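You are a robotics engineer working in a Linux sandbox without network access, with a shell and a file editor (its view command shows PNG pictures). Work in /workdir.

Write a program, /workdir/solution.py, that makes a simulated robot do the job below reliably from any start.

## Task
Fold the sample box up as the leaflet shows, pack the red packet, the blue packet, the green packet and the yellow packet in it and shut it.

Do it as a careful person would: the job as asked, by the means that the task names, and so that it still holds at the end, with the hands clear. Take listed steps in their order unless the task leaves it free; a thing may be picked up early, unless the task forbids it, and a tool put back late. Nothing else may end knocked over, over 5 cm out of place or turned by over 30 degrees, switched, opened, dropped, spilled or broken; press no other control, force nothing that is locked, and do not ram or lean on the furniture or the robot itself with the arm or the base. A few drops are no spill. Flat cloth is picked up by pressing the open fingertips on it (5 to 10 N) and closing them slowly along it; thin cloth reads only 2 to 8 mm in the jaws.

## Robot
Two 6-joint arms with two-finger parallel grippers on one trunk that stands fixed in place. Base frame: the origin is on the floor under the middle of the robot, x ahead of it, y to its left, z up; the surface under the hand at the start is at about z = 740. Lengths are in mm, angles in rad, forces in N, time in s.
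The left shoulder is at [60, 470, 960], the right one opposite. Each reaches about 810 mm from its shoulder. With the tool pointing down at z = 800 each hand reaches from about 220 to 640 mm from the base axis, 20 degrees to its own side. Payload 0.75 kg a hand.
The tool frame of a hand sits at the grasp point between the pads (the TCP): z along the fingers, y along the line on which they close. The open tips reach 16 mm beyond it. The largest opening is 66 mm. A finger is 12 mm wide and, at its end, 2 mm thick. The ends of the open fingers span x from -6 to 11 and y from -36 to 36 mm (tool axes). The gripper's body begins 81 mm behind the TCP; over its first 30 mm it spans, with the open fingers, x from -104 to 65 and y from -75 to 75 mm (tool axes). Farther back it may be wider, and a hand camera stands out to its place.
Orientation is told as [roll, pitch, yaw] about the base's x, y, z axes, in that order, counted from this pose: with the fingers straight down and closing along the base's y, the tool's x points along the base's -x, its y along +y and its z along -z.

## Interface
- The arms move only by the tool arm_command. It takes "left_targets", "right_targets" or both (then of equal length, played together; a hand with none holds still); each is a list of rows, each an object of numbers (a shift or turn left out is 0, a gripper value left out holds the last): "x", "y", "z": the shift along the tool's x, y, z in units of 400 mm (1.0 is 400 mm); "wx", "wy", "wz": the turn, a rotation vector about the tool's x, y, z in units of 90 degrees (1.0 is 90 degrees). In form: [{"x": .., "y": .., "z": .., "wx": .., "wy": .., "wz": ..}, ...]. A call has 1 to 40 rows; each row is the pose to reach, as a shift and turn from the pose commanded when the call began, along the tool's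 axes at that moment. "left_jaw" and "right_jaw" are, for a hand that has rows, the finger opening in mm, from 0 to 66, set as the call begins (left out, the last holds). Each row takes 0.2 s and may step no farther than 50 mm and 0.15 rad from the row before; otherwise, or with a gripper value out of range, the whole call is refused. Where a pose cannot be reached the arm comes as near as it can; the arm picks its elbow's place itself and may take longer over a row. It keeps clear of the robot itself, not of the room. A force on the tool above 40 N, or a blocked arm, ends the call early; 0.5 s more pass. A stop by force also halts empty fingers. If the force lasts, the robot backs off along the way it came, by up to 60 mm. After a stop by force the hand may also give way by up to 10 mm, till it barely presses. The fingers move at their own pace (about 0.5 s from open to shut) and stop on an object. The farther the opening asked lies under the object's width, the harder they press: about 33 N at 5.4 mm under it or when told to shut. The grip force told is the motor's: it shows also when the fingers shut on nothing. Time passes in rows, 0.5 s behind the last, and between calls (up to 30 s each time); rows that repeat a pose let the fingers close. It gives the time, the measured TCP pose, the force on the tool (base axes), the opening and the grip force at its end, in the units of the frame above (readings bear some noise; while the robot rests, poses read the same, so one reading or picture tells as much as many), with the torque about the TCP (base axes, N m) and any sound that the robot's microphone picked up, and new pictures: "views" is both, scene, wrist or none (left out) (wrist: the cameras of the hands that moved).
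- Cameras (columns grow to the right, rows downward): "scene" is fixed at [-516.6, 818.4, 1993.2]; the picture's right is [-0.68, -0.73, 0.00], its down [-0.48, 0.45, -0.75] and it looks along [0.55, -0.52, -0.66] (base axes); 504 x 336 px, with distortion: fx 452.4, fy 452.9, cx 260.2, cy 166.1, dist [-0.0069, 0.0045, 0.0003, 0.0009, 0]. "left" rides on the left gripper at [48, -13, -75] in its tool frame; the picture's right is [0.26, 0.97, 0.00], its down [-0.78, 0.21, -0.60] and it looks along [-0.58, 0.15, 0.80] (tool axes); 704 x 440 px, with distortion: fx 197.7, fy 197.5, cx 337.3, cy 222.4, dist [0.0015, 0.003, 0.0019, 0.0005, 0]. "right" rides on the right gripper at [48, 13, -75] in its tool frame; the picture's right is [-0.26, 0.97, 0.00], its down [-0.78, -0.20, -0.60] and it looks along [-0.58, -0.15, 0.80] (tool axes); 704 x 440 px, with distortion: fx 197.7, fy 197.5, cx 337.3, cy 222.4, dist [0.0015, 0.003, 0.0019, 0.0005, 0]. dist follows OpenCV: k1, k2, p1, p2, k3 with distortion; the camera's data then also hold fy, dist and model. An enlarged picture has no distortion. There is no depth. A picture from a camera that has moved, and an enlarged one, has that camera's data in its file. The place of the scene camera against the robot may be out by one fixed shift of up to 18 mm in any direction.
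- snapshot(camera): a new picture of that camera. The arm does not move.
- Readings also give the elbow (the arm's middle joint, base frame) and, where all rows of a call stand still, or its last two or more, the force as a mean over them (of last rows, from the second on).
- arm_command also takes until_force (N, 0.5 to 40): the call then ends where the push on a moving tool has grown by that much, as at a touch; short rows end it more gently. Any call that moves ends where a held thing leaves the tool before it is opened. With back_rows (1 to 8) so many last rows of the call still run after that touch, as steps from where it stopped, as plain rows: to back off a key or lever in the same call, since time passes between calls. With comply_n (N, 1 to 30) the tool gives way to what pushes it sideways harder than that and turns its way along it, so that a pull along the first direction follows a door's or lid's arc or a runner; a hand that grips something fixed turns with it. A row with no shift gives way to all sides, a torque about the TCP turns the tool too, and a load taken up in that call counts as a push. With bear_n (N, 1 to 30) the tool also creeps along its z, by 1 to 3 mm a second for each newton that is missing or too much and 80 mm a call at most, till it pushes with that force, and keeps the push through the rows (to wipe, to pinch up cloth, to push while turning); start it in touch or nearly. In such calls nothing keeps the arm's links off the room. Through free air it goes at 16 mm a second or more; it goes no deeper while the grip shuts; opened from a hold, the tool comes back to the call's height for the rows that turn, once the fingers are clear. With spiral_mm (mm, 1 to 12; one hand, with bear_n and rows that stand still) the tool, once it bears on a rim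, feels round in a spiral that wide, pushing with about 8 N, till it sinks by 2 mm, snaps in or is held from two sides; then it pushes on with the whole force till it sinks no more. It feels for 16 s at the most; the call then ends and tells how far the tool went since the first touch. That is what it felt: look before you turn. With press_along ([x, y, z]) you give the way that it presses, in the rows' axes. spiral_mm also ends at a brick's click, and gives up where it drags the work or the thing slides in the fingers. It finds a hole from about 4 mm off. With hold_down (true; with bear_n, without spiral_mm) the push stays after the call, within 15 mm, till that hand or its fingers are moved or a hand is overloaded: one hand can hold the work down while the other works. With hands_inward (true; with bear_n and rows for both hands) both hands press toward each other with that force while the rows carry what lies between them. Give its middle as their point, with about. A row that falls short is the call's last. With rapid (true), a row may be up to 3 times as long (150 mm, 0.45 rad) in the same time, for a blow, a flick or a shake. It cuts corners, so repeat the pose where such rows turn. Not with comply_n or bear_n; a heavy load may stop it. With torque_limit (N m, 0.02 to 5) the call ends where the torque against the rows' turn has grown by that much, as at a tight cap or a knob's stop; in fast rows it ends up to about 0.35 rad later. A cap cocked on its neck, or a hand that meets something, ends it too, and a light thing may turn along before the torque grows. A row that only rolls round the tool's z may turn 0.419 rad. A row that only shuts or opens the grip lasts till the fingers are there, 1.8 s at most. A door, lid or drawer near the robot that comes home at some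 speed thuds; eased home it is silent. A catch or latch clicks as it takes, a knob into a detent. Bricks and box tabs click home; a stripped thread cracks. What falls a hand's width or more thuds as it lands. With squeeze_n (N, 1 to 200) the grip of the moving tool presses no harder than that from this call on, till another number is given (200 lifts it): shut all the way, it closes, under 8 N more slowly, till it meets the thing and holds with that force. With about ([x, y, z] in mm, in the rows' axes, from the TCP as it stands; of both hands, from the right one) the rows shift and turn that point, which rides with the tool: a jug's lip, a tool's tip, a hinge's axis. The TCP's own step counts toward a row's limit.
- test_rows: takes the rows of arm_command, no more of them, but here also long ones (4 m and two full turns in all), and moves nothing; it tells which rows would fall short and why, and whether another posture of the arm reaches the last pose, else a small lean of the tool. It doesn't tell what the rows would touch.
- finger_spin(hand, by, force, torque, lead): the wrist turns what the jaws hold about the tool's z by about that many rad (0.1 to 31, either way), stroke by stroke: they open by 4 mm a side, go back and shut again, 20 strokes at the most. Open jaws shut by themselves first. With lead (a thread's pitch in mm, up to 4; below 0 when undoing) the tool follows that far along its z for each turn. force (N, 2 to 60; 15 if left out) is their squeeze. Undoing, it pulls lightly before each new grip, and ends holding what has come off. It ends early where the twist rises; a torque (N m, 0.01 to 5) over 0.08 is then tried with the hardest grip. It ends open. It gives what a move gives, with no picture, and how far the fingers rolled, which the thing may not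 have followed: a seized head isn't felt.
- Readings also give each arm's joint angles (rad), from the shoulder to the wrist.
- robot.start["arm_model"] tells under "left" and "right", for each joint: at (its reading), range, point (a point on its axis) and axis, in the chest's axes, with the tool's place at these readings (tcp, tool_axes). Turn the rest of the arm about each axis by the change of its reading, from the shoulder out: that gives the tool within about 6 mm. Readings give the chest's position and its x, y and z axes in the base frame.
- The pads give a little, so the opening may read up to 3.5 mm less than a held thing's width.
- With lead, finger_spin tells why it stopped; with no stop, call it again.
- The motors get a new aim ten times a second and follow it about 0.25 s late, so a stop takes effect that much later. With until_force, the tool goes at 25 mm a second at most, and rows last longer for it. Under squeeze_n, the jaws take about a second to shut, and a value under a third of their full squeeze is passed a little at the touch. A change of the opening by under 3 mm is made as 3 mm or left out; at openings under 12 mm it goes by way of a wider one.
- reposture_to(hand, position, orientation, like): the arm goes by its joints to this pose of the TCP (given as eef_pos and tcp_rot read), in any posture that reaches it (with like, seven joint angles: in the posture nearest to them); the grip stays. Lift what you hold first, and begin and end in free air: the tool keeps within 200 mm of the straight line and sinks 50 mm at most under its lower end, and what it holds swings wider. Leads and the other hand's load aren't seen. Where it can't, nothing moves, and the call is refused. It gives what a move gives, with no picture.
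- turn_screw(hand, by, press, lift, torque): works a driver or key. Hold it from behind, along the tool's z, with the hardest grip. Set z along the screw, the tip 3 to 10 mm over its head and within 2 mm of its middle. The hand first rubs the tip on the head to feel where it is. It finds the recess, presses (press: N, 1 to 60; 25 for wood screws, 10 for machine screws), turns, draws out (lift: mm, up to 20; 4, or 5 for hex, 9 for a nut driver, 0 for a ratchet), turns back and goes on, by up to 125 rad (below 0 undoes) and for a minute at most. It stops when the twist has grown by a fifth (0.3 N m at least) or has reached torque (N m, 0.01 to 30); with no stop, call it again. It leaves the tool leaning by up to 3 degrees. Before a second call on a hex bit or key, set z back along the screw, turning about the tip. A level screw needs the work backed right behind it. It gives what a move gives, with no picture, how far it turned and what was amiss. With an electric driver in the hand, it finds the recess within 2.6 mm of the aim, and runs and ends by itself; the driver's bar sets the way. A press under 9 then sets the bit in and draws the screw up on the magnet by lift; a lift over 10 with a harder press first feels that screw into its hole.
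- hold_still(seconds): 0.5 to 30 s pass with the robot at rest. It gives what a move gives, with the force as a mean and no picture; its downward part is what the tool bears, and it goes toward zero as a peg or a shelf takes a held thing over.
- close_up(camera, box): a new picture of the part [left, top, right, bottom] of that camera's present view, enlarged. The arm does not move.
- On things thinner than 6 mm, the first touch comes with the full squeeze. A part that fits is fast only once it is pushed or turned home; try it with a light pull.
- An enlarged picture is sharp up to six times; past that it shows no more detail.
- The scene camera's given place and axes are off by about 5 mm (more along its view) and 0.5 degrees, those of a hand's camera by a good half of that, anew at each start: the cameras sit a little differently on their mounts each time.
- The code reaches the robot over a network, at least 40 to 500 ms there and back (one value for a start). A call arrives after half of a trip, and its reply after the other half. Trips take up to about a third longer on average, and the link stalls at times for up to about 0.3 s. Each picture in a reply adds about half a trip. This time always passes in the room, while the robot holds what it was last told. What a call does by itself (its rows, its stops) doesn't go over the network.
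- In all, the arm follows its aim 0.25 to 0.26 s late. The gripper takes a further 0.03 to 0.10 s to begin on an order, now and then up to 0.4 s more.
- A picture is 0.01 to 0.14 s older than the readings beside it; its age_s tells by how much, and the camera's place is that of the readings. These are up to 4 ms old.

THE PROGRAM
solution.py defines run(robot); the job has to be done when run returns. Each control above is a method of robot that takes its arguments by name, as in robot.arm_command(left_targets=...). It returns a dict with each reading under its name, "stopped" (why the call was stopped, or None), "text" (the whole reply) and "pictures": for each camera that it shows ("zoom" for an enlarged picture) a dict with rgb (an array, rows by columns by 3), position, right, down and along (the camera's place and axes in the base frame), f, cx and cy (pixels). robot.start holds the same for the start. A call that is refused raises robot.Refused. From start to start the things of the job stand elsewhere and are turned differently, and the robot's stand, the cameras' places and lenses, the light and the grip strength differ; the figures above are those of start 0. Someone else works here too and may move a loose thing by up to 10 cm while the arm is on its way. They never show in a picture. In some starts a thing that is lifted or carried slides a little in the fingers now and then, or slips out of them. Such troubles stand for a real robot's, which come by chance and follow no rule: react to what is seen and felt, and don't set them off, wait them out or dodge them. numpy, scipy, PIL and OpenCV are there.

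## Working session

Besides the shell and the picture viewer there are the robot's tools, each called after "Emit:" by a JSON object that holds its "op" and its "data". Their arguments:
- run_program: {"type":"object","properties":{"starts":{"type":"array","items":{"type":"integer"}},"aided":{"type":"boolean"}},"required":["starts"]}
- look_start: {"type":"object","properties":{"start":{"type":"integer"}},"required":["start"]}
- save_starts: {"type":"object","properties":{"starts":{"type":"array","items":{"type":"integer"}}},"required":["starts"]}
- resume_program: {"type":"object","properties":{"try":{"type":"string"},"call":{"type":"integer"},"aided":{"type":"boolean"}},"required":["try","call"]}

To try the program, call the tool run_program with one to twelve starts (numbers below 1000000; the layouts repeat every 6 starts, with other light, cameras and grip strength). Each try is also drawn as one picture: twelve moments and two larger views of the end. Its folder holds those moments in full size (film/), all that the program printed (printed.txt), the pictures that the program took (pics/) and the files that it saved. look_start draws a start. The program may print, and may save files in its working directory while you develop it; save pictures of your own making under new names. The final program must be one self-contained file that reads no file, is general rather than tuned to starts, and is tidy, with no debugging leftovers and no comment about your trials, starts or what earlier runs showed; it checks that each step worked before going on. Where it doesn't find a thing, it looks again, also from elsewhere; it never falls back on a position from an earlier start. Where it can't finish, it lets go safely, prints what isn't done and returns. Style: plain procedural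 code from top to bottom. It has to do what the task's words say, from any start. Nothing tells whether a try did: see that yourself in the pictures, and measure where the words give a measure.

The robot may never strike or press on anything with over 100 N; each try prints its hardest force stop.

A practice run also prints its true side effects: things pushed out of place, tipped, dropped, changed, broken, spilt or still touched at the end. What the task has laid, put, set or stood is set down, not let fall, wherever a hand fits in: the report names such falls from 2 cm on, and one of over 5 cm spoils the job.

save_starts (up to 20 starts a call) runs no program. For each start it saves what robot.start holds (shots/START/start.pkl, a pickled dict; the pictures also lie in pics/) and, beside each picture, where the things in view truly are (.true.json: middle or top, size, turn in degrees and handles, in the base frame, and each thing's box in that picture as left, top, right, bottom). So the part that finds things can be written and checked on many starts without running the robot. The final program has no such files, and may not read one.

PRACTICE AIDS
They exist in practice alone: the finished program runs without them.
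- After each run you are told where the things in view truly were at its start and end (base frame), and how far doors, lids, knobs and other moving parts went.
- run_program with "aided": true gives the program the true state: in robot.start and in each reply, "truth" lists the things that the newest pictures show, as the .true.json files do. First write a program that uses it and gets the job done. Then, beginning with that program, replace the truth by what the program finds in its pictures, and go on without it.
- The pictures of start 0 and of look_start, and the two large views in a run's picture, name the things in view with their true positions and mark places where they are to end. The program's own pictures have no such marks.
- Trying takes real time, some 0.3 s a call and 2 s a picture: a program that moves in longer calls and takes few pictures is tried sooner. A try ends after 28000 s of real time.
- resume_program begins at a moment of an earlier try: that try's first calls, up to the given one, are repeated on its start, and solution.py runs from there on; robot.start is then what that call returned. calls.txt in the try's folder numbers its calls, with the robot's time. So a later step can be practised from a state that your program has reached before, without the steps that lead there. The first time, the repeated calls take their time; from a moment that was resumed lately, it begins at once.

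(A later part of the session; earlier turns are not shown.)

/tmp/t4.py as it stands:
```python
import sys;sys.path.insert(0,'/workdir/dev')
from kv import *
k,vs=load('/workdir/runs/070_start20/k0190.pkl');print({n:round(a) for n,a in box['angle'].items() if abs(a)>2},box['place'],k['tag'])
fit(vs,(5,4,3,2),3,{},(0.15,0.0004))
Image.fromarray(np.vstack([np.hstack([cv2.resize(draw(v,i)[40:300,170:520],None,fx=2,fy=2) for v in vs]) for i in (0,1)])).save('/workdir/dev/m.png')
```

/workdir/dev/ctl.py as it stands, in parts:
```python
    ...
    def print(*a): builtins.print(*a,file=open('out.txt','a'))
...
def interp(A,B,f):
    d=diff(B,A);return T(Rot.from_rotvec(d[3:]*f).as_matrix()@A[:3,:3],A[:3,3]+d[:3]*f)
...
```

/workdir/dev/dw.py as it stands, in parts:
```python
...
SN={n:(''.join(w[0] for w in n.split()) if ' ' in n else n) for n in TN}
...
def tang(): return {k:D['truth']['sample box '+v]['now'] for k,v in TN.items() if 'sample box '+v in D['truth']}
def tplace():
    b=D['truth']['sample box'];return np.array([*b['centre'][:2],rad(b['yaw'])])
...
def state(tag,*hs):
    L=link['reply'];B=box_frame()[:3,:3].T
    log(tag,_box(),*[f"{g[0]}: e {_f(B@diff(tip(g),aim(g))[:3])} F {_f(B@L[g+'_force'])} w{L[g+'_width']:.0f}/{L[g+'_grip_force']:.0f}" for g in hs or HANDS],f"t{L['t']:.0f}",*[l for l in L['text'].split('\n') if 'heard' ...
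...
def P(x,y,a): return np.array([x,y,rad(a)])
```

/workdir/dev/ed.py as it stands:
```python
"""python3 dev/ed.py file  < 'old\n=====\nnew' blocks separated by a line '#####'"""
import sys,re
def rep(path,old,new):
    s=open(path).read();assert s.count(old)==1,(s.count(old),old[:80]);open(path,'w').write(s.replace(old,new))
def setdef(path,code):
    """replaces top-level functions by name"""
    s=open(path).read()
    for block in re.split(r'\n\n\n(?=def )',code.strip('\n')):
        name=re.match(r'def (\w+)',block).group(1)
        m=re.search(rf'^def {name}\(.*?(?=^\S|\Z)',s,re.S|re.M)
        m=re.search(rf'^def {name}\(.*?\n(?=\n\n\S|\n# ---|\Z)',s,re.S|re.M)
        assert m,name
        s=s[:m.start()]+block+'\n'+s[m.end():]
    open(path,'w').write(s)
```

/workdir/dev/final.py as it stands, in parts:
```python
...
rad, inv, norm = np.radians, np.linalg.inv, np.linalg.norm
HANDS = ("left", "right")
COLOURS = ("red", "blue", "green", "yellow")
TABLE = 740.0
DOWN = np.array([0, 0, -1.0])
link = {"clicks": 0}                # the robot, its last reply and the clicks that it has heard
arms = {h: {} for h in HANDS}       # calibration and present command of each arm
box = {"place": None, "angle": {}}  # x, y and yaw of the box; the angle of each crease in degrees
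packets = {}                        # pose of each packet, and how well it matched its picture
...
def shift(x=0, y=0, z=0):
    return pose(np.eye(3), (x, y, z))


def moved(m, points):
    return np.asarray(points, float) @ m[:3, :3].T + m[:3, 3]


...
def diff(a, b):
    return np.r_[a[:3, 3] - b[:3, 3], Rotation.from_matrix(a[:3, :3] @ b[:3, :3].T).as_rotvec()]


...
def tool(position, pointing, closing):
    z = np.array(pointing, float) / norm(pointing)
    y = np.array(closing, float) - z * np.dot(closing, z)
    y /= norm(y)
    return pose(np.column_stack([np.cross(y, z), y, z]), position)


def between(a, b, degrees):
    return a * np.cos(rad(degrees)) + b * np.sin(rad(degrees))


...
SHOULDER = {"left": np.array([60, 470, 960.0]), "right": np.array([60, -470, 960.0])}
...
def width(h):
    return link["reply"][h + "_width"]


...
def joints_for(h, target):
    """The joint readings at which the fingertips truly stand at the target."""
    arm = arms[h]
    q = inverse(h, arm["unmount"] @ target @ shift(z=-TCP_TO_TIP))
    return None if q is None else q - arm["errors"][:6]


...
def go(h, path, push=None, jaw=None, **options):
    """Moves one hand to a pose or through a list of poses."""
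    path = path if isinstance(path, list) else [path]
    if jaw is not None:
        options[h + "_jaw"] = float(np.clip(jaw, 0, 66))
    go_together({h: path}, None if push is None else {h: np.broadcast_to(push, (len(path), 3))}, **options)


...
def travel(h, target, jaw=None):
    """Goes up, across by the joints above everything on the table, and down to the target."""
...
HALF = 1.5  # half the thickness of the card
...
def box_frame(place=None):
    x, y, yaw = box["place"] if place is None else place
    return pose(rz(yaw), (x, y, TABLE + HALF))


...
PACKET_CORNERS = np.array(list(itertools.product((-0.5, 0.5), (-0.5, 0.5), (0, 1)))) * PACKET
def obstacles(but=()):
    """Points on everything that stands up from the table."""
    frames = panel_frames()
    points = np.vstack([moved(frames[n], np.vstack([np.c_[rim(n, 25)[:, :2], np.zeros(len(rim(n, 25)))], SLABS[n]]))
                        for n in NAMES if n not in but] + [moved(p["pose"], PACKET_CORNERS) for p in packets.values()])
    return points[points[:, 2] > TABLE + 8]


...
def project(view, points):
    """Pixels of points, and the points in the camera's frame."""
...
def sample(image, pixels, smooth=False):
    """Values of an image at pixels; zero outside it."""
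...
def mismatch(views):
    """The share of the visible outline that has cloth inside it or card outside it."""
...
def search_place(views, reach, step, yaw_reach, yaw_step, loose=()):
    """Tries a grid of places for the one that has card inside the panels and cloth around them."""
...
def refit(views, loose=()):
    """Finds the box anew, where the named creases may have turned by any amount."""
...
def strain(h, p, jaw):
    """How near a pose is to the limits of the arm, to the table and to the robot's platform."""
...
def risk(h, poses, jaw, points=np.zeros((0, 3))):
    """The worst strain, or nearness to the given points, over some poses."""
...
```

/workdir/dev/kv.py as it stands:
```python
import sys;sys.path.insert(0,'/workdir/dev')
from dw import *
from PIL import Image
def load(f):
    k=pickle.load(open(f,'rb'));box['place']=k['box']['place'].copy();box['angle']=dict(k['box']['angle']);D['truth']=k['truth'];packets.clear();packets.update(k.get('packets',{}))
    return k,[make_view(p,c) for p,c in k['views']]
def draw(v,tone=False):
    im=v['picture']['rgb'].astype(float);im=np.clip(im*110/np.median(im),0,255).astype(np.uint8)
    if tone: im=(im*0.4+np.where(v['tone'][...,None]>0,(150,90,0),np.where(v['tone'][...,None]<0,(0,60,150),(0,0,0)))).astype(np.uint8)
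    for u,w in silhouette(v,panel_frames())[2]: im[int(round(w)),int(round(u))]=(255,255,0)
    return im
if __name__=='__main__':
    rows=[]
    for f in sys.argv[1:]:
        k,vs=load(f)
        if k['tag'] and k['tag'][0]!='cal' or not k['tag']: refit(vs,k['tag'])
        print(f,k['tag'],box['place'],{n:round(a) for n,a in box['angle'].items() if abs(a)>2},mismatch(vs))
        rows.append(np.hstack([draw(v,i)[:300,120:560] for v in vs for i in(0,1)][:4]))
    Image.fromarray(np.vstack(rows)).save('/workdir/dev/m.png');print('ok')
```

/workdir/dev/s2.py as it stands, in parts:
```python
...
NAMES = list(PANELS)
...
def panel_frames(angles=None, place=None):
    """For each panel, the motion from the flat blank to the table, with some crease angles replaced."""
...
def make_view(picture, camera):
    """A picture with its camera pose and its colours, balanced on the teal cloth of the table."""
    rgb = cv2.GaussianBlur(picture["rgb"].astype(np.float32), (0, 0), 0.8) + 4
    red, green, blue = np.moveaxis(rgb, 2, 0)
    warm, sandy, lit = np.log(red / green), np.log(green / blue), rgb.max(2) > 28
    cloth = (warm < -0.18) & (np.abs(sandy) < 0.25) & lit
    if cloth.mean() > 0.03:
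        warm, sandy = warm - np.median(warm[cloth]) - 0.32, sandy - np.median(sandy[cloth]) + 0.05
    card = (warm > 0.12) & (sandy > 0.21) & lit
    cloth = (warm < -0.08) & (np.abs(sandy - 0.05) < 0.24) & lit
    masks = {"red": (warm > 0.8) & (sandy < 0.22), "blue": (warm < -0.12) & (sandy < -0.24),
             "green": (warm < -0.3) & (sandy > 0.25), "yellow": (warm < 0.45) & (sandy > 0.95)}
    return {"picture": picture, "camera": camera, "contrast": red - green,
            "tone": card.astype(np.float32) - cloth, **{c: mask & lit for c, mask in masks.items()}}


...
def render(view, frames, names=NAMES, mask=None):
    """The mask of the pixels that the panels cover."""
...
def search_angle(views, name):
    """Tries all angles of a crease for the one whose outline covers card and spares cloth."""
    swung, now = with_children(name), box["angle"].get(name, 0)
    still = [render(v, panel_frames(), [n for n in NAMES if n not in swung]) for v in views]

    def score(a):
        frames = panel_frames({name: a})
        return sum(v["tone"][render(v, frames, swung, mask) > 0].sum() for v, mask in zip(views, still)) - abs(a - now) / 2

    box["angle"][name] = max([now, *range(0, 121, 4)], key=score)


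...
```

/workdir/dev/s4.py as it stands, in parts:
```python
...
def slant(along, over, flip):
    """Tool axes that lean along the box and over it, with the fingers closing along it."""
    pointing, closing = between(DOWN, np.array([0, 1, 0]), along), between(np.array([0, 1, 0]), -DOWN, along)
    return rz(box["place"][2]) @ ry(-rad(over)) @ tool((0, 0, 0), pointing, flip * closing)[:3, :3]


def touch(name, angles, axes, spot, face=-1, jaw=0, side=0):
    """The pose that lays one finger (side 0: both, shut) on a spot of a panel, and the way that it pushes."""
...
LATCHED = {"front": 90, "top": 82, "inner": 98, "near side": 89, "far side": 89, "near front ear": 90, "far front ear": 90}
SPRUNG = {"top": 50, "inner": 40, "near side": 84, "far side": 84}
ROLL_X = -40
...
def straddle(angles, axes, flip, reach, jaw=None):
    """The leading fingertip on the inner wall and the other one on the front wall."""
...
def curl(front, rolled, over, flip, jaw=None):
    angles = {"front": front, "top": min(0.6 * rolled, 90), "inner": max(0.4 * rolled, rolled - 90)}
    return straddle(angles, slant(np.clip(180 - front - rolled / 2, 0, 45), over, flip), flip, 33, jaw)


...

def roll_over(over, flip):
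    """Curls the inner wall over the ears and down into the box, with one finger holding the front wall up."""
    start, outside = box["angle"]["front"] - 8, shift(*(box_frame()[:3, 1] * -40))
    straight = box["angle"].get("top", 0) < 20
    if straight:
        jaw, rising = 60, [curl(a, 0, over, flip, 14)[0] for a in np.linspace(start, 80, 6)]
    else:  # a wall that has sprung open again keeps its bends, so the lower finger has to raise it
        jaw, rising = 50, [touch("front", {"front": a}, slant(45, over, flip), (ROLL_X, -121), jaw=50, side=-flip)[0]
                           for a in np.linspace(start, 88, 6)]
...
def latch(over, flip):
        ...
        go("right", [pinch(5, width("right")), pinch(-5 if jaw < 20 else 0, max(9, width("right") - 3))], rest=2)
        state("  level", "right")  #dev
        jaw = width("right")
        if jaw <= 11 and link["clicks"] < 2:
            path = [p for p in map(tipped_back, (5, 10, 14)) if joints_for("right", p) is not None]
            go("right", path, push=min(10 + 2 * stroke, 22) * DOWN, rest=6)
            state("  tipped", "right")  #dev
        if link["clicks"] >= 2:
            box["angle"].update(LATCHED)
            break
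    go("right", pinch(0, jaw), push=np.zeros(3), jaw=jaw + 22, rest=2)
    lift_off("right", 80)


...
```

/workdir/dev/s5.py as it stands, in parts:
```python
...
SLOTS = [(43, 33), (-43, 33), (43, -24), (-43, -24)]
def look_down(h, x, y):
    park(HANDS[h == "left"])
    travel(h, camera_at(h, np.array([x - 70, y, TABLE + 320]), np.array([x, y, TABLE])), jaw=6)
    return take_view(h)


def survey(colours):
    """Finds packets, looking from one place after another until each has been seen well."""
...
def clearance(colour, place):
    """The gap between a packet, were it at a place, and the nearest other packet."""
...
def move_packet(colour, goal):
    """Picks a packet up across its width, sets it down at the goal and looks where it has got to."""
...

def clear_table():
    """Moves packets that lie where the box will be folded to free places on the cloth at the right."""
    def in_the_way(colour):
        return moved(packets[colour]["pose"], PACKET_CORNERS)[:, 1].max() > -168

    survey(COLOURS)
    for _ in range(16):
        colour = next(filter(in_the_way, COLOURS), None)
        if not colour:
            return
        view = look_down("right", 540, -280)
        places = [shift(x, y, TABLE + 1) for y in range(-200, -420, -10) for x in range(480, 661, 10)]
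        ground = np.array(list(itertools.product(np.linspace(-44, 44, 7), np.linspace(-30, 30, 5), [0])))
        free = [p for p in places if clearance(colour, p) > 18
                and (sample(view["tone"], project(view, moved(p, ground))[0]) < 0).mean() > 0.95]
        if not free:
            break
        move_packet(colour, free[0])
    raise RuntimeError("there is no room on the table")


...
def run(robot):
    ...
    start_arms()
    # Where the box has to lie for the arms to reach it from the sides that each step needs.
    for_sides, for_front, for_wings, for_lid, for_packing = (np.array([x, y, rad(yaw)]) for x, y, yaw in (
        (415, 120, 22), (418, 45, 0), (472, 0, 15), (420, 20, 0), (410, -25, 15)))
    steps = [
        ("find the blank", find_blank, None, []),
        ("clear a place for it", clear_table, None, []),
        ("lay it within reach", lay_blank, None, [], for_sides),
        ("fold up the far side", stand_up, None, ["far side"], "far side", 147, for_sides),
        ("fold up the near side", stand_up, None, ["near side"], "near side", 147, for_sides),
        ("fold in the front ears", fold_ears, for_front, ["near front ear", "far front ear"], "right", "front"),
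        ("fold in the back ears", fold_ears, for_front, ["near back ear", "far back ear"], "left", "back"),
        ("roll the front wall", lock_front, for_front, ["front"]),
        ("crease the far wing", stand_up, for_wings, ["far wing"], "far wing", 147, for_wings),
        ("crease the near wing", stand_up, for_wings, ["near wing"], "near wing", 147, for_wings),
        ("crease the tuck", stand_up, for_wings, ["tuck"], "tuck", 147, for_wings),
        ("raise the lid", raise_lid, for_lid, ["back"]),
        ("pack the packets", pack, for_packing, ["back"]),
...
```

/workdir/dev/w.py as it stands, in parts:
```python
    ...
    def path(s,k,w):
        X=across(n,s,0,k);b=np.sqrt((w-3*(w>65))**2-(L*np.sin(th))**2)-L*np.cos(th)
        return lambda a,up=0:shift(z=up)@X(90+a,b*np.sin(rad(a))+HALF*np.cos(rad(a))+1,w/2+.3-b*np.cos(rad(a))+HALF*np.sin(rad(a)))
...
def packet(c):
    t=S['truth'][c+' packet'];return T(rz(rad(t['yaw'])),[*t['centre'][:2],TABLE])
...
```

View /workdir/dev/m.png

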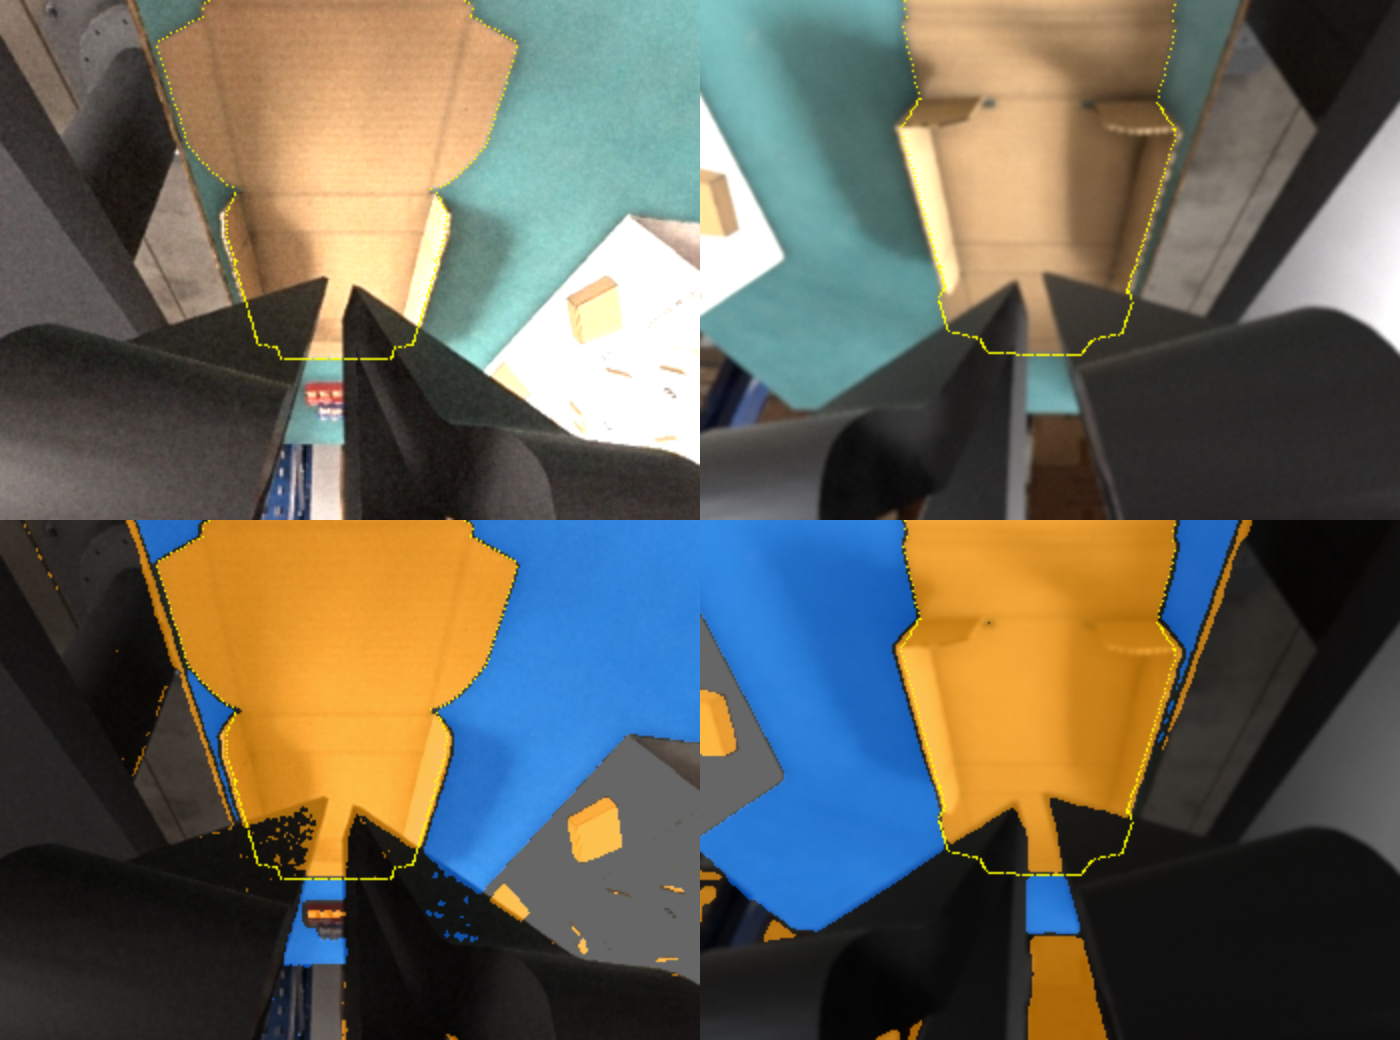

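```bash
cd /workdir && cat > dev/ev.py <<'EOF'
"""evaluates refit on kept views: python3 dev/ev.py run-globs"""
import sys;sys.path.insert(0,'/workdir/dev')
from kv import *
import multiprocessing as mp
def one(f):
    k,vs=load(f)
    if k['tag'] and k['tag'][0] in('cal','packets') or 'sample box' not in k['truth']: return None
    refit(vs,k['tag']);m=mismatch(vs)
    if m>0.15: search_place(vs,144,12,42,6,k['tag']);refit(vs,k['tag'])
    t=tang();return f,k['tag'],(box['place']-tplace())*[1,1,57.3],{n:box['angle'].get(n,0)-t[n] for n in t},m,mismatch(vs)
if __name__=='__main__':
  with mp.Pool(4) as pool:
    for d in [d for g in sys.argv[1:] for d in sorted(glob.glob('/workdir/runs/'+g))]:
        rs=[r for r in pool.map(one,sorted(glob.glob(d+'/k*.pkl'))) if r]
        if not rs: continue
        off=np.median([r[2] for r in rs],0);e=np.array([r[2]-off for r in rs]);la=np.array([r[3][n] for r in rs for n in r[1] if n in r[3]]+[0])
        print(d[-11:],len(rs),'rms',np.sqrt((e**2).mean(0)),'max',np.abs(e).max(0),'loose rms %.1f max %.0f'%(np.sqrt((la**2).mean()),np.abs(la).max()),'mism max %.2f'%max(r[4] for r in rs))
        for r,x in zip(rs,e):
            bad={SN[n]:round(r[3][n]) for n in r[1] if n in r[3] and abs(r[3][n])>7}
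            if bad or np.abs(x*[1,1,2]).max()>3.5 or r[4]>0.15: print('    ',r[0][-9:],r[1],x,bad,round(r[4],2),round(r[5],2))
EOF
nproc; time python3 dev/ev.py '066*' '070*' 2>&1 | cut -c1-170
```

```text
2
066_start14 19 rms [0.9 0.5 0.4] max [2.4 1.5 1. ] loose rms 1.8 max 7 mism max 0.22
     k0306.pkl ('front',) [-2.4 -0.8 -1. ] {} 0.22 0.19
066_start16 4 rms [0.1 0.1 0. ] max [0.1 0.1 0. ] loose rms 0.0 max 0 mism max 0.02
066_start17 32 rms [0.4 0.5 0.3] max [0.8 1.3 0.4] loose rms 1.8 max 5 mism max 0.13
070_start20 19 rms [1.1 0.4 0.4] max [4.3 1.  0.9] loose rms 20.4 max 70 mism max 0.29
     k0190.pkl ('near front ear', 'far front ear') [ 4.3 -0.4  0.9] {'nfe': -70} 0.29 0.24
     k0207.pkl ('near front ear',) [ 0.8  0.  -0. ] {'nfe': -54} 0.18 0.07
070_start21 44 rms [0.7 0.5 0.4] max [2.  1.7 0.8] loose rms 1.9 max 6 mism max 0.13
070_start22 4 rms [0.2 0.4 0. ] max [0.3 0.7 0. ] loose rms 0.0 max 0 mism max 0.01
real	0m14.414s
user	0m25.306s
sys	0m1.687s
```

```bash
cd /workdir && cat > /tmp/e.py <<'EOF'
import sys;sys.path.insert(0,'/workdir/dev')
from ed import *
s2='/workdir/dev/s2.py'
rep(s2,'''    masks = {"red"''','''    # The rim of the table has the colour of card, so only what lies within the bounds of the cloth counts.
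    bounds, broad = np.zeros(lit.shape, np.uint8), cv2.morphologyEx(cloth.astype(np.uint8), cv2.MORPH_OPEN, np.ones((4, 4)))
    if broad.any():
        cv2.fillConvexPoly(bounds, cv2.convexHull(cv2.findNonZero(broad)), 1)
    masks = {"red"''')
rep(s2,'"tone": card.astype(np.float32) - cloth,','"tone": (card.astype(np.float32) - cloth) * bounds,')
EOF
python3 /tmp/e.py; python3 dev/ev.py '066*' '070*' 2>&1 | cut -c1-170; python3 /tmp/t4.py >/dev/null
```

```text
066_start14 19 rms [0.9 0.5 0.4] max [2.4 1.5 1. ] loose rms 1.8 max 7 mism max 0.22
     k0306.pkl ('front',) [-2.4 -0.8 -1. ] {} 0.22 0.19
066_start16 4 rms [0.1 0.1 0. ] max [0.1 0.1 0. ] loose rms 0.0 max 0 mism max 0.02
066_start17 32 rms [0.4 0.5 0.3] max [0.8 1.3 0.4] loose rms 1.9 max 6 mism max 0.12
070_start20 19 rms [0.8 0.4 0.3] max [2.7 1.  0.7] loose rms 13.8 max 59 mism max 0.13
     k0207.pkl ('near front ear',) [ 2.7 -0.4  0.5] {'nfe': -59} 0.13 0.13
070_start21 44 rms [0.7 0.5 0.4] max [2.  1.7 0.8] loose rms 1.9 max 6 mism max 0.12
070_start22 4 rms [0.2 0.4 0. ] max [0.3 0.7 0. ] loose rms 0.0 max 0 mism max 0.01
```

```bash
cd /workdir && cat > /tmp/e.py <<'EOF'
import sys;sys.path.insert(0,'/workdir/dev')
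from ed import *
s2='/workdir/dev/s2.py'
rep(s2,'''    still = [render(v, panel_frames(), [n for n in NAMES if n not in swung]) for v in views]
''','''    # The other panels are drawn a little too large, as their blurred fringe would pass for more card.
    still = [cv2.dilate(render(v, panel_frames(), [n for n in NAMES if n not in swung]), np.ones((5, 5))) for v in views]
''')
EOF
python3 /tmp/e.py; python3 dev/ev.py '05[6-9]*' '06*' '070*' 2>&1 | cut -c1-170
```

```text
056_start11 13 rms [1.3 0.5 0.4] max [4.4 1.4 0.6] loose rms 1.1 max 3 mism max 0.34
     k0233.pkl ('front',) [4.4 0.4 0.5] {} 0.34 0.34
/056_start6 31 rms [0.6 0.7 0.3] max [1.6 1.6 0.8] loose rms 1.6 max 4 mism max 0.15
     k0145.pkl ('far side',) [ 1.6  1.1 -0.1] {} 0.15 0.0
/056_start7 14 rms [1.4 0.7 0.3] max [5.  1.8 1. ] loose rms 1.7 max 3 mism max 0.34
     k0261.pkl ('front',) [ 5.  -1.3  1. ] {} 0.34 0.34
057_start11 3 rms [0.5 1.3 0.2] max [0.7 2.2 0.3] loose rms 7.0 max 16 mism max 0.01
     k0211.pkl ('front',) [ 0.6 -2.2 -0.3] {'front': 16} 0.01 0.01
058_start11 2 rms [0.5 1.  0.1] max [0.5 1.  0.1] loose rms 1.2 max 2 mism max 0.40
     k0239.pkl ('front',) [-0.5  1.   0.1] {} 0.4 0.39
059_start11 2 rms [0.6 0.9 0.5] max [0.6 0.9 0.5] loose rms 1.2 max 1 mism max 0.08
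060_start11 2 rms [2.5 0.3 0.6] max [2.5 0.3 0.6] loose rms 1.7 max 3 mism max 0.19
     k0253.pkl ('front',) [-2.5  0.3 -0.6] {} 0.19 0.18
/061_start7 2 rms [0.5 0.6 0. ] max [0.5 0.6 0. ] loose rms 1.8 max 3 mism max 0.00
062_start11 2 rms [0.5 0.5 0.1] max [0.5 0.5 0.1] loose rms 1.3 max 2 mism max 0.00
/063_start7 13 rms [0.3 0.3 0.2] max [0.5 0.8 0.7] loose rms 2.4 max 6 mism max 0.07
/064_start7 1 rms [0. 0. 0.] max [0. 0. 0.] loose rms 0.0 max 0 mism max 0.00
/065_start7 2 rms [0.8 1.2 0.1] max [0.8 1.2 0.1] loose rms 2.1 max 4 mism max 0.04
066_start14 19 rms [0.9 0.5 0.4] max [2.4 1.5 1. ] loose rms 1.4 max 5 mism max 0.22
     k0306.pkl ('front',) [-2.4 -0.8 -1. ] {} 0.22 0.19
066_start16 4 rms [0.1 0.1 0. ] max [0.1 0.1 0. ] loose rms 0.0 max 0 mism max 0.02
066_start17 32 rms [0.4 0.5 0.3] max [0.8 1.3 0.4] loose rms 1.9 max 6 mism max 0.12
067_start14 1 rms [0. 0. 0.] max [0. 0. 0.] loose rms 1.2 max 2 mism max 0.00
070_start20 19 rms [0.8 0.4 0.3] max [2.6 1.  0.7] loose rms 2.4 max 6 mism max 0.12
070_start21 44 rms [0.7 0.5 0.4] max [2.  1.7 0.8] loose rms 1.9 max 6 mism max 0.12
070_start22 4 rms [0.2 0.4 0. ] max [0.3 0.7 0. ] loose rms 0.0 max 0 mism max 0.01
```

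```bash
cd /workdir && grep -vE "carry|grip" runs/070_start22/out.txt | cut -c1-120 | sed -n 3,22p; cat > /tmp/t5.py <<'EOF'
import sys;sys.path.insert(0,'/workdir/dev')
from kv import *
fs=sorted(glob.glob('/workdir/runs/070_start22/k*.pkl'))
W=np.stack(np.meshgrid(np.arange(600,-700,-2.),np.arange(900,100,-2.)),-1)[...,::-1]
W=np.concatenate([W,np.full(W.shape[:2]+(1,),740.)],-1)
acc=np.zeros(W.shape);n=np.zeros(W.shape[:2])
for f in fs[-14:]:
    k,vs=load(f)
    for v in vs:
        px,loc=project(v,W);rgb=v['picture']['rgb'];im=cv2.remap(rgb,px.astype(np.float32),None,cv2.INTER_LINEAR).astype(float)
        w=(loc[...,2]>50)*(im.max(-1)>75)/norm(loc,axis=-1)**4*1e10
        acc+=im*w[...,None];n+=w
im=(acc/(n[...,None]+1e-9)).astype(np.uint8);im=cv2.resize(im,None,fx=2,fy=2)
for y in range(600,-700,-100): cv2.line(im,(600-y,0),(600-y,800),(255,255,255));cv2.putText(im,str(y),(602-y,12),0,0.4,(255,255,0))
for x in range(900,100,-100): cv2.line(im,(0,900-x),(1300,900-x),(255,255,255));cv2.putText(im,str(x),(2,898-x),0,0.4,(255,255,0))
Image.fromarray(im).save('/workdir/dev/m.png')
EOF
python3 /tmp/t5.py
```

```text
blank err 3.4,-13.3,-0.1  | 0.05 |  box 369,242,43 c5 t7 r7 cpu2
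cal left [1.  1.3 1.1 1.  1.6 0.4 2.  0.6] [-2.5  1.5  6.8 28.1  2.9  2.1] [-3.8 -0.5  1.4] [  9.4 -11.2   3.5]
cal right [2.7 1.8 0.9 1.7 1.8 2.1 2.1 2.6] [ -8.   -3.5   4.1  28.9 -47.9  13.8] [-0.7 -1.   1.8] [ -5.5 -14.9  -0. ]
offset [ 2.   0.4 -0.3]
look err 0.0,0.0,0.0  | 0.0 |  box 369,242,43 c41 t108 r65 cpu4
=== STEP 1 clear a place for it
checkpoint 01 call 41 t108
  survey right 530 -280 red at 399,-20,24 match 0.58 err -2.5,-4.4,2.3 z753 age0 c45
  survey right 530 -280 blue at 494,-63,71 match 0.72 err -0.6,-2.2,0.7 z753 age0 c45
  survey right 530 -280 green at 518,69,46 match 0.60 err 0.4,-2.6,2.7 z753 age0 c45
  survey right 530 -280 yellow at 565,12,45 match 0.58 err -1.3,-4.4,1.0 z753 age0 c45
  choose move_packet ('right', 0, -1, 0) 0.5
  confirm red at 401,-17,21 match 0.80 err -1.4,-1.5,-0.6 z753 age0 c50
  confirm red at 503,-200,1 match 0.84 err -1.7,-1.6,0.7 z753 age0 c61
  choose move_packet ('right', 20, 1, 0) 1.4
  confirm blue at 495,-61,69 match 0.92 err -0.2,-0.8,-0.7 z753 age0 c66
  confirm blue at 598,-199,0 match 0.82 err 0.2,-1.3,0.0 z753 age0 c77
MISHAP clear_table there is no room on the table c79
  mishap  box 369,242,43 l: e 2,0,4 F 0,-0,-0 w6/0 r: e 1,2,-1 F 5,-1,-0 w27/0 t180
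look err -0.1,-0.7,0.0  | 0.01 |  box 369,242,43 c82 t184 r119 cpu6
```

View /workdir/dev/m.png

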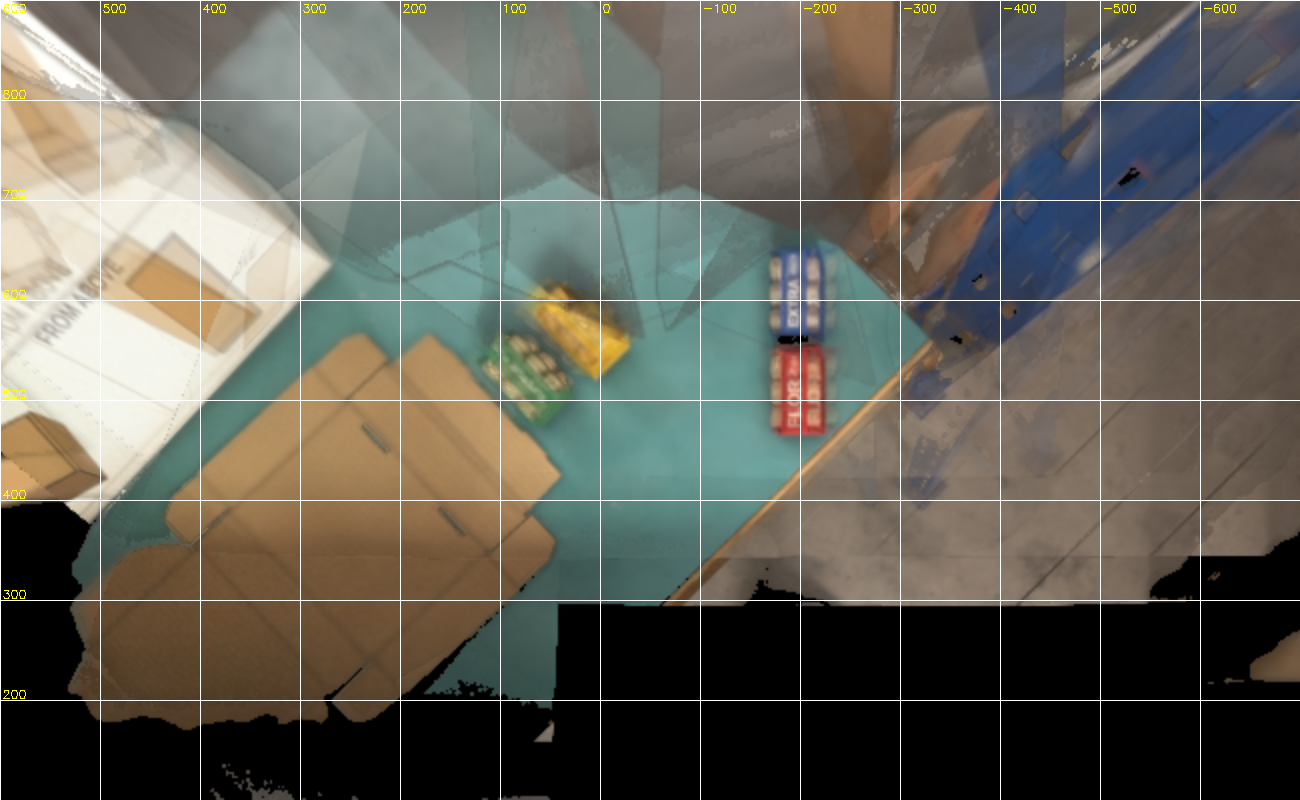

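```bash
cd /workdir && cat > /tmp/e.py <<'EOF'
import sys;sys.path.insert(0,'/workdir/dev')
from ed import *
s3,s4,s5=[f'/workdir/dev/s{i}.py' for i in (3,4,5)]
rep(s5,'"far side", 147,','"far side", 139,');rep(s5,'"near side", 147,','"near side", 139,')
rep(s5,'def clear_table():','''def in_the_way(place):
    pass


def free_place(colour, view):
    pass


def clear_table():''')
setdef(s5,'''
def in_the_way(place):
    """Whether a packet at a place would lie where the box is folded."""
    x, y, _ = moved(place, PACKET_CORNERS).T
    return (y > np.where(x < 550, -168, -98)).any()


def free_place(colour, view):
    """The place on the cloth nearest to the right arm that has room for a packet."""
    ground = np.array(list(itertools.product(np.linspace(-44, 44, 7), np.linspace(-30, 30, 5), [0])))
    places = [shift(x, y, TABLE + 1) for x in range(400, 661, 5) for y in range(-130, -420, -5)]
    for p in sorted(places, key=lambda p: norm(p[:3, 3] - SHOULDER["right"])):
        if not in_the_way(shift(-8, 8) @ p) and clearance(colour, p) > 18 \\
                and (sample(view["tone"], project(view, moved(p, ground))[0]) < 0).mean() > 0.95:
            return p
    raise RuntimeError("there is no room on the table")


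def clear_table():
    """Moves packets that lie where the box will be folded to free places at the right."""
    survey(COLOURS)
    for _ in range(16):
        colour = next((c for c in COLOURS if in_the_way(packets[c]["pose"])), None)
        if not colour:
            return
        move_packet(colour, free_place(colour, look_down("right", 560, -220)))
    raise RuntimeError("the packets would not go out of the way")
''')
rep(s4,'def roll_over(over, flip):','''def crease_top(over, flip):
    pass


def roll_over(over, flip):''')
setdef(s4,'''
def crease_top(over, flip):
    """Bends the inner wall over while the front wall leans back, so that it lands on the ears and doesn't push them in."""
    rising = [curl(a, 0, over, flip, 14)[0] for a in np.linspace(box["angle"]["front"] - 8, 80, 6)]
    travel("right", shift(*box_frame()[:3, 1] * -40) @ rising[0], jaw=14)
    go("right", rising[0], free=True)
    go("right", rising[1:])
    go("right", curl(86, 0, over, flip, 60)[0], jaw=60, rest=1)
    box["angle"].update(SPRUNG)
    path, inward = zip(*[curl(np.interp(a, (40, 105), (90, 77)), a, over, flip, 60) for a in range(10, 111, 10)])
    go("right", list(path), push=4.5 * np.array(inward), rest=10)
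    state("  creased", "right")  #dev


def roll_over(over, flip):
    """Curls the inner wall over the ears and down into the box, with the lower finger holding the front wall up."""
    def prop(angles):
        return [touch("front", {"front": a}, slant(45, over, flip), (ROLL_X, -117.5), jaw=50, side=-flip)[0] for a in angles]

    if box["angle"].get("top", 0) < 20:
        crease_top(over, flip)
    else:
        rising = prop(np.linspace(box["angle"]["front"] - 8, 70, 4))
        travel("right", shift(*box_frame()[:3, 1] * -40) @ rising[0], jaw=50)
        go("right", rising[0], free=True)
        go("right", rising[1:])
    path, inward = zip(*[curl(90, a, over, flip, 50) for a in range(70, 111, 10)])
    closing = [straddle({"front": 90, "top": 80, "inner": 40 + 2 * k}, slant(40 - k, over, flip), flip, 34 + 0.3 * k)[0]
               for k in range(0, 21, 5)]
    for _ in range(4):
        go("right", prop([74]), push=np.zeros(3), jaw=50, step=10, rest=1)
        state("  backed", "right")  #dev
        go("right", prop([80, 86, 91]), push=3 * box_frame()[:3, 1], rest=1)
        state("  propped", "right")  #dev
        go("right", list(path), push=4.5 * np.array(inward) + 3 * box_frame()[:3, 1], rest=1)
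        state("  over", "right")  #dev
        go("right", closing, push=2 * DOWN, jaw=0, rate=0.13, rest=1, squeeze_n=10)
        state("  squeezed", "right")  #dev
        if width("right") < 43:
            return
        go("right", path[-1], push=np.zeros(3), jaw=50, rest=1)
    raise RuntimeError("the front wall would not roll over the ears")
''')
rep(s4,'''            box["angle"].update(LATCHED)
            break
''','''            box["angle"].update(LATCHED)
        if link["clicks"] >= 2 or stroke > 3 and jaw > 22:
            break
''')
EOF
python3 /tmp/e.py; cat > /tmp/t6.py <<'EOF'
import sys;sys.path.insert(0,'/workdir/dev')
import dw
from kv import *
a,b,pk,d,r=pickle.load(open('/workdir/runs/070_start22/ck_01.pkl','rb'));arms.update(a);link['reply']=r
k,vs=load('/workdir/runs/070_start22/k0045.pkl');k,_=load('/workdir/runs/070_start22/k0050.pkl')
class Stop(Exception): pass
def tr(*a,**k): raise Stop
dw.park=tr
for c in COLOURS:
    t=time.time();p=free_place(c,vs[0]);print(c,p[:2,3],round(time.time()-t,1))
    try: move_packet(c,p)
    except Stop: pass
    packets[c]['pose']=p
box['place']=P(410,-25,15);box['angle'].update(LATCHED,back=35,**{'near back ear':85,'far back ear':85,'near wing':86,'far wing':86,'tuck':85})
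for c,(x,y) in zip(COLOURS,SLOTS):
    p=box_frame()@shift(x,y,HALF)
    try: move_packet(c,p)
    except Stop: pass
    packets[c]['pose']=p
EOF
python3 /tmp/t6.py;  awk '/STEP 7/{f=1} /STEP 8/{f=0} /STEP 10/{f=1} /STEP 11/{f=0} /STEP 13/{f=1} f' runs/070_start21/out.txt | grep -vE "choose|squeeze |  N[0-9]|  top |around|grip " | cut -c1-165
```

```text
red [ 495. -200.] 0.2
  choose move_packet ('right', 0, -1, 0) 0.5
blue [ 590. -240.] 0.3
  choose move_packet ('right', 20, 1, 0) 1.4
green [ 600. -170.] 0.3
  choose move_packet ('left', 0, 1, 0) inf
=== STEP 7 roll the front wall
checkpoint 07 call 300 t763
  wall ns=79 box 416,44,1 l: e 1,-3,-0 F -2,2,0 w2/30 t782
  tilted ns=81 front=-3 back=-1 box 415,47,0 z761 tilt8 l: e -2,-0,-0 F -0,-1,-4 w2/29 r: e 2,1,-0 F -3,-0,4 w32/1 t791
  lowered ns=91 front=5 top=3 inner=2 back=0 box 413,48,1 l: e -1,-0,-0 F -4,4,19 w2/29 r: e 2,-1,-1 F 1,1,-0 w32/0 t796
  lifted nfe=90 ffe=91 front=90 top=7 inner=6 box 414,48,1 r: e -3,4,1 F -3,-7,-0 w32/1 t805
look err 1.9,-1.5,-1.0 fs+5 nfe-6 nbe-3 | 0.0 | nfe=88 ffe=82 front=50 top=1 inner=1 box 414,47,1 c317 t813 r689 cpu14
  over fs=91 nfe=90 ffe=99 front=90 top=90 inner=12 box 414,47,1 r: e -3,4,-0 F -4,-2,4 w60/2 t827
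  backed fs=82 nfe=89 ffe=84 front=64 top=53 inner=3 box 414,47,1 r: e 1,-1,-1 F 4,3,-3 w60/0 t829
  over fs=90 ffe=93 front=83 top=93 inner=13 box 414,47,1 r: e -2,3,1 F -3,-2,6 w60/2 t831
  squeezed fs=92 nfe=90 ffe=90 front=88 top=91 inner=49 box 414,47,1 r: e 2,6,4 F -2,-2,4 w36/4 t834
  rolled fs=89 front=89 top=81 inner=86 box 416,49,1 r: e 6,-3,2 F 1,0,-2 w17/33 t838
  level top=75 inner=96 box 415,48,1 r: e 5,2,4 F -5,-7,2 w14/26 t839
  rolled fs=88 front=90 top=70 inner=109 box 415,47,1 r: e 4,2,3 F 8,10,1 w12/33 t842
  level front=90 top=81 inner=100 box 415,47,1 r: e 4,-0,2 F -5,-9,1 w9/33 t844 heard: click, click
look err -0.2,-0.6,-0.6 nbe-3 | 0.05 | front=90 inner=98 box 415,49,1 c342 t872 r750 cpu15
=== STEP 10 crease the tuck
checkpoint 10 call 571 t1414
look err 0.8,-0.5,-0.0 nbe-3 | 0.0 |  box 468,-1,15 c585 t1451 r1303 cpu21
tuck -0 -> 0
STOP stopped in row 4 (left hand): the held thing left the tool; the commanded pose is now the measured one []
look err 0.9,-1.1,0.0 nbe-3 tuck-2 | 0.0 | tuck=30 box 471,-7,15 c602 t1496 r1348 cpu21
tuck 0 -> 28
  held 92 tuck=110 box 468,0,15 l: e 0,-4,1 F 0,2,4 w8/9 t1519
STOP stopped in row 7 (left hand): the held thing left the tool; the commanded pose is now the measured one []
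look err 0.2,-1.1,0.2 nbe-3 | 0.0 | tuck=61 box 467,1,15 c618 t1534 r1385 cpu22
tuck 28 -> 60
  held 140 tuck=139 box 474,0,16 l: e 2,-2,-1 F -1,4,2 w2/20 t1562
look err 1.1,-0.9,-0.7 nbe-3 tuck-4 | 0.0 | tuck=82 box 470,0,16 c631 t1575 r1423 cpu22
tuck 60 -> 78
  held 147 lid=2 tuck=143 box 473,-1,16 l: e 2,-3,5 F -2,6,10 w2/20 t1604
look err 0.4,-0.6,-0.0 nbe-3 tuck+2 | 0.0 | lid=0 tuck=86 box 470,0,15 c644 t1618 r1461 cpu23
tuck 78 -> 88
=== STEP 13 shut the box
checkpoint 13 call 756 t1877
 nudged  box 404,-20,15 r: e 2,-2,1 F -4,-1,2 w14/0 t1884
 horn  box 404,-20,15 r: e -0,-0,-5 F 5,-4,12 w16/9 t1887
 130.0 back=90 lid=39 box 404,-20,15 l: e -3,-2,0 F -2,6,2 w0/4 r: e -0,-0,-5 F 4,-4,13 w16/9 t1900
 140 lid=49 nw=86 box 404,-20,15 l: e -3,-2,0 F -3,6,2 w0/6 r: e -1,-0,-5 F 4,-4,12 w16/8 t1902
 150 lid=59 nw=87 box 404,-20,15 l: e -3,-2,0 F -2,6,1 w0/5 r: e -1,-0,-5 F 4,-5,12 w16/9 t1903
 156 lid=65 box 404,-20,15 l: e -3,-2,-0 F -2,5,3 w0/5 r: e -1,-0,-5 F 3,-5,13 w16/9 t1904
 161 top=82 inner=97 lid=67 tuck=89 box 404,-20,15 l: e -3,-0,4 F -4,16,12 w0/5 r: e -0,-1,-6 F 3,-5,13 w15/8 t1906
 165 top=87 inner=92 lid=74 tuck=100 box 404,-20,15 l: e -2,-2,0 F -1,6,6 w0/5 r: e -1,-1,-6 F 4,-5,12 w16/9 t1907
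 167 lid=78 tuck=101 box 404,-20,15 l: e -2,-1,-3 F -2,4,4 w0/5 r: e -1,-1,-6 F 4,-5,12 w16/9 t1908
 169 lid=80 box 404,-20,15 l: e -2,0,-3 F -1,3,4 w0/6 r: e -1,-1,-6 F 3,-5,12 w16/9 t1910
STOP stopped in row 3 (right hand): the held thing left the tool; the commanded pose is now the measured one []
 horn out back=90 tuck=96 box 403,-21,15 l: e -3,-0,-4 F -0,3,1 w0/5 r: e 4,1,7 F 5,1,-3 w13/0 t1914
 home 3 lid=86 tuck=94 box 403,-22,15 l: e -1,-5,7 F -1,2,2 w0/5 t1916
 home 5  box 403,-22,15 l: e -1,-5,6 F -1,0,3 w0/5 t1917
 home 7 lid=88 tuck=92 box 403,-22,15 l: e -0,-4,3 F -0,0,2 w0/5 t1919
 home 10 lid=90 tuck=90 fw=88 box 403,-22,15 l: e -1,-2,-1 F 0,-2,3 w0/5 t1920
look err 0.1,-0.5,-0.4 nbe-9 fbe-6 top-5 inner+6 lid+6 tuck-2 nw-2 | 0.03 | fs=89 nbe=90 fbe=90 lid=91 tuck=89 box 403,-22,15 c785 t1945 r1734 cpu27
 end  box 403,-22,15 l: e 0,2,3 F 3,-3,2 w6/0 t1945
DONETraceback (most recent call last):
  File "/tmp/t6.py", line 11, in <module>
    try: move_packet(c,p)
         ~~~~~~~~~~~^^^^^
  File "/workdir/dev/s5.py", line 67, in move_packet
    h, *style, half_turn = choose(cost, HANDS, (0, -10, 10, -20, 20, -28, 28), (1, -1), (0, np.pi))
                           ~~~~~~^^^^^^^^^^^^^^^^^^^^^^^^^^^^^^^^^^^^^^^^^^^^^^^^^^^^^^^^^^^^^^^^^^
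  File "/workdir/dev/s3.py", line 49, in choose
    raise RuntimeError("there is no room for the hand")
RuntimeError: there is no room for the hand
```

```bash
cd /workdir && sed -i 's/(0, -10, 10, -20, 20, -28, 28), (1, -1), (0, np.pi))/(0, -10, 10, -20, 20, -28, 28, -35, 35, -42, 42), (1, -1), (0, np.pi))/' dev/s5.py && python3 /tmp/t6.py 2>&1 | tail -22
```

```text
red [ 495. -200.] 0.2
  choose move_packet ('right', 0, -1, 0) 0.5
blue [ 590. -240.] 0.3
  choose move_packet ('right', 20, 1, 0) 1.4
green [ 600. -170.] 0.3
  choose move_packet ('left', 0, 1, 0) inf
Traceback (most recent call last):
  File "/tmp/t6.py", line 11, in <module>
    try: move_packet(c,p)
         ~~~~~~~~~~~^^^^^
  File "/workdir/dev/s5.py", line 67, in move_packet
    h, *style, half_turn = choose(cost, HANDS, (0, -10, 10, -20, 20, -28, 28, -35, 35, -42, 42), (1, -1), (0, np.pi))
                           ~~~~~~^^^^^^^^^^^^^^^^^^^^^^^^^^^^^^^^^^^^^^^^^^^^^^^^^^^^^^^^^^^^^^^^^^^^^^^^^^^^^^^^^^^^
  File "/workdir/dev/s3.py", line 49, in choose
    raise RuntimeError("there is no room for the hand")
RuntimeError: there is no room for the hand
```

```bash
cd /workdir && cat > /tmp/t7.py <<'EOF'
import sys;sys.path.insert(0,'/workdir/dev')
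import dw
from kv import *
a,b,pk,d,r=pickle.load(open('/workdir/runs/070_start22/ck_01.pkl','rb'));arms.update(a);link['reply']=r
k,_=load('/workdir/runs/070_start22/k0050.pkl')
def grip(lean, flip): return tool((8 * np.sin(rad(lean)), 0, 11), between(DOWN, np.array([1, 0, 0]), lean), (0, flip, 0)) @ shift(-3.3)
for c in ('green','yellow'):
  print(c,packets[c]['pose'][:3,3],np.degrees(diff(packets[c]['pose'],np.eye(4))[5]))
  for h in HANDS:
    for lean in (0,10,20,28,35,42,50,-10,-20):
      for flip in (1,-1):
        p=packets[c]['pose']@grip(lean,flip);q=joints_for(h,p)
        if q is not None: print(' ',h,lean,flip,np.round(q,2).tolist(),round(strain(h,p,60),1),round(strain(h,shift(z=72)@p,60),1),round(risk(h,[p],60,obstacles()),1))
EOF
python3 /tmp/t7.py
```

```text
green [518.4  68.8 741. ] 45.676055121729405
  right 35 1 [0.88, 1.28, 0.5, -0.1, 0.81, 0.09] inf inf inf
  right 35 -1 [0.88, 1.23, 0.59, -0.1, 0.75, -3.04] inf inf inf
  right 42 1 [0.88, 1.17, 0.78, -0.15, 0.52, 0.15] inf 0.7 inf
  right 42 -1 [0.88, 1.15, 0.83, -0.16, 0.48, -2.98] 1.2 inf 4.0
  right 50 1 [0.89, 1.12, 0.96, -0.35, 0.25, 0.34] 1.8 0.7 7.3
  right 50 -1 [0.89, 1.11, 0.99, -0.39, 0.23, -2.75] inf 1.0 inf
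yellow [564.7  12.  741. ] 45.0
  right 28 -1 [0.76, 1.36, 0.28, -0.02, 1.06, 3.09] inf inf inf
  right 35 1 [0.76, 1.2, 0.66, -0.0, 0.73, -0.06] inf 1.4 inf
  right 35 -1 [0.76, 1.17, 0.73, -0.0, 0.69, 3.07] inf inf inf
  right 42 1 [0.76, 1.12, 0.88, 0.02, 0.46, -0.09] 1.0 0.3 1.8
  right 42 -1 [0.76, 1.1, 0.92, 0.03, 0.43, 3.05] inf inf inf
  right 50 1 [0.76, 1.08, 1.04, 0.14, 0.2, -0.21] inf 0.9 inf
  right 50 -1 [0.76, 1.07, 1.07, 0.17, 0.18, 2.9] inf inf inf
```

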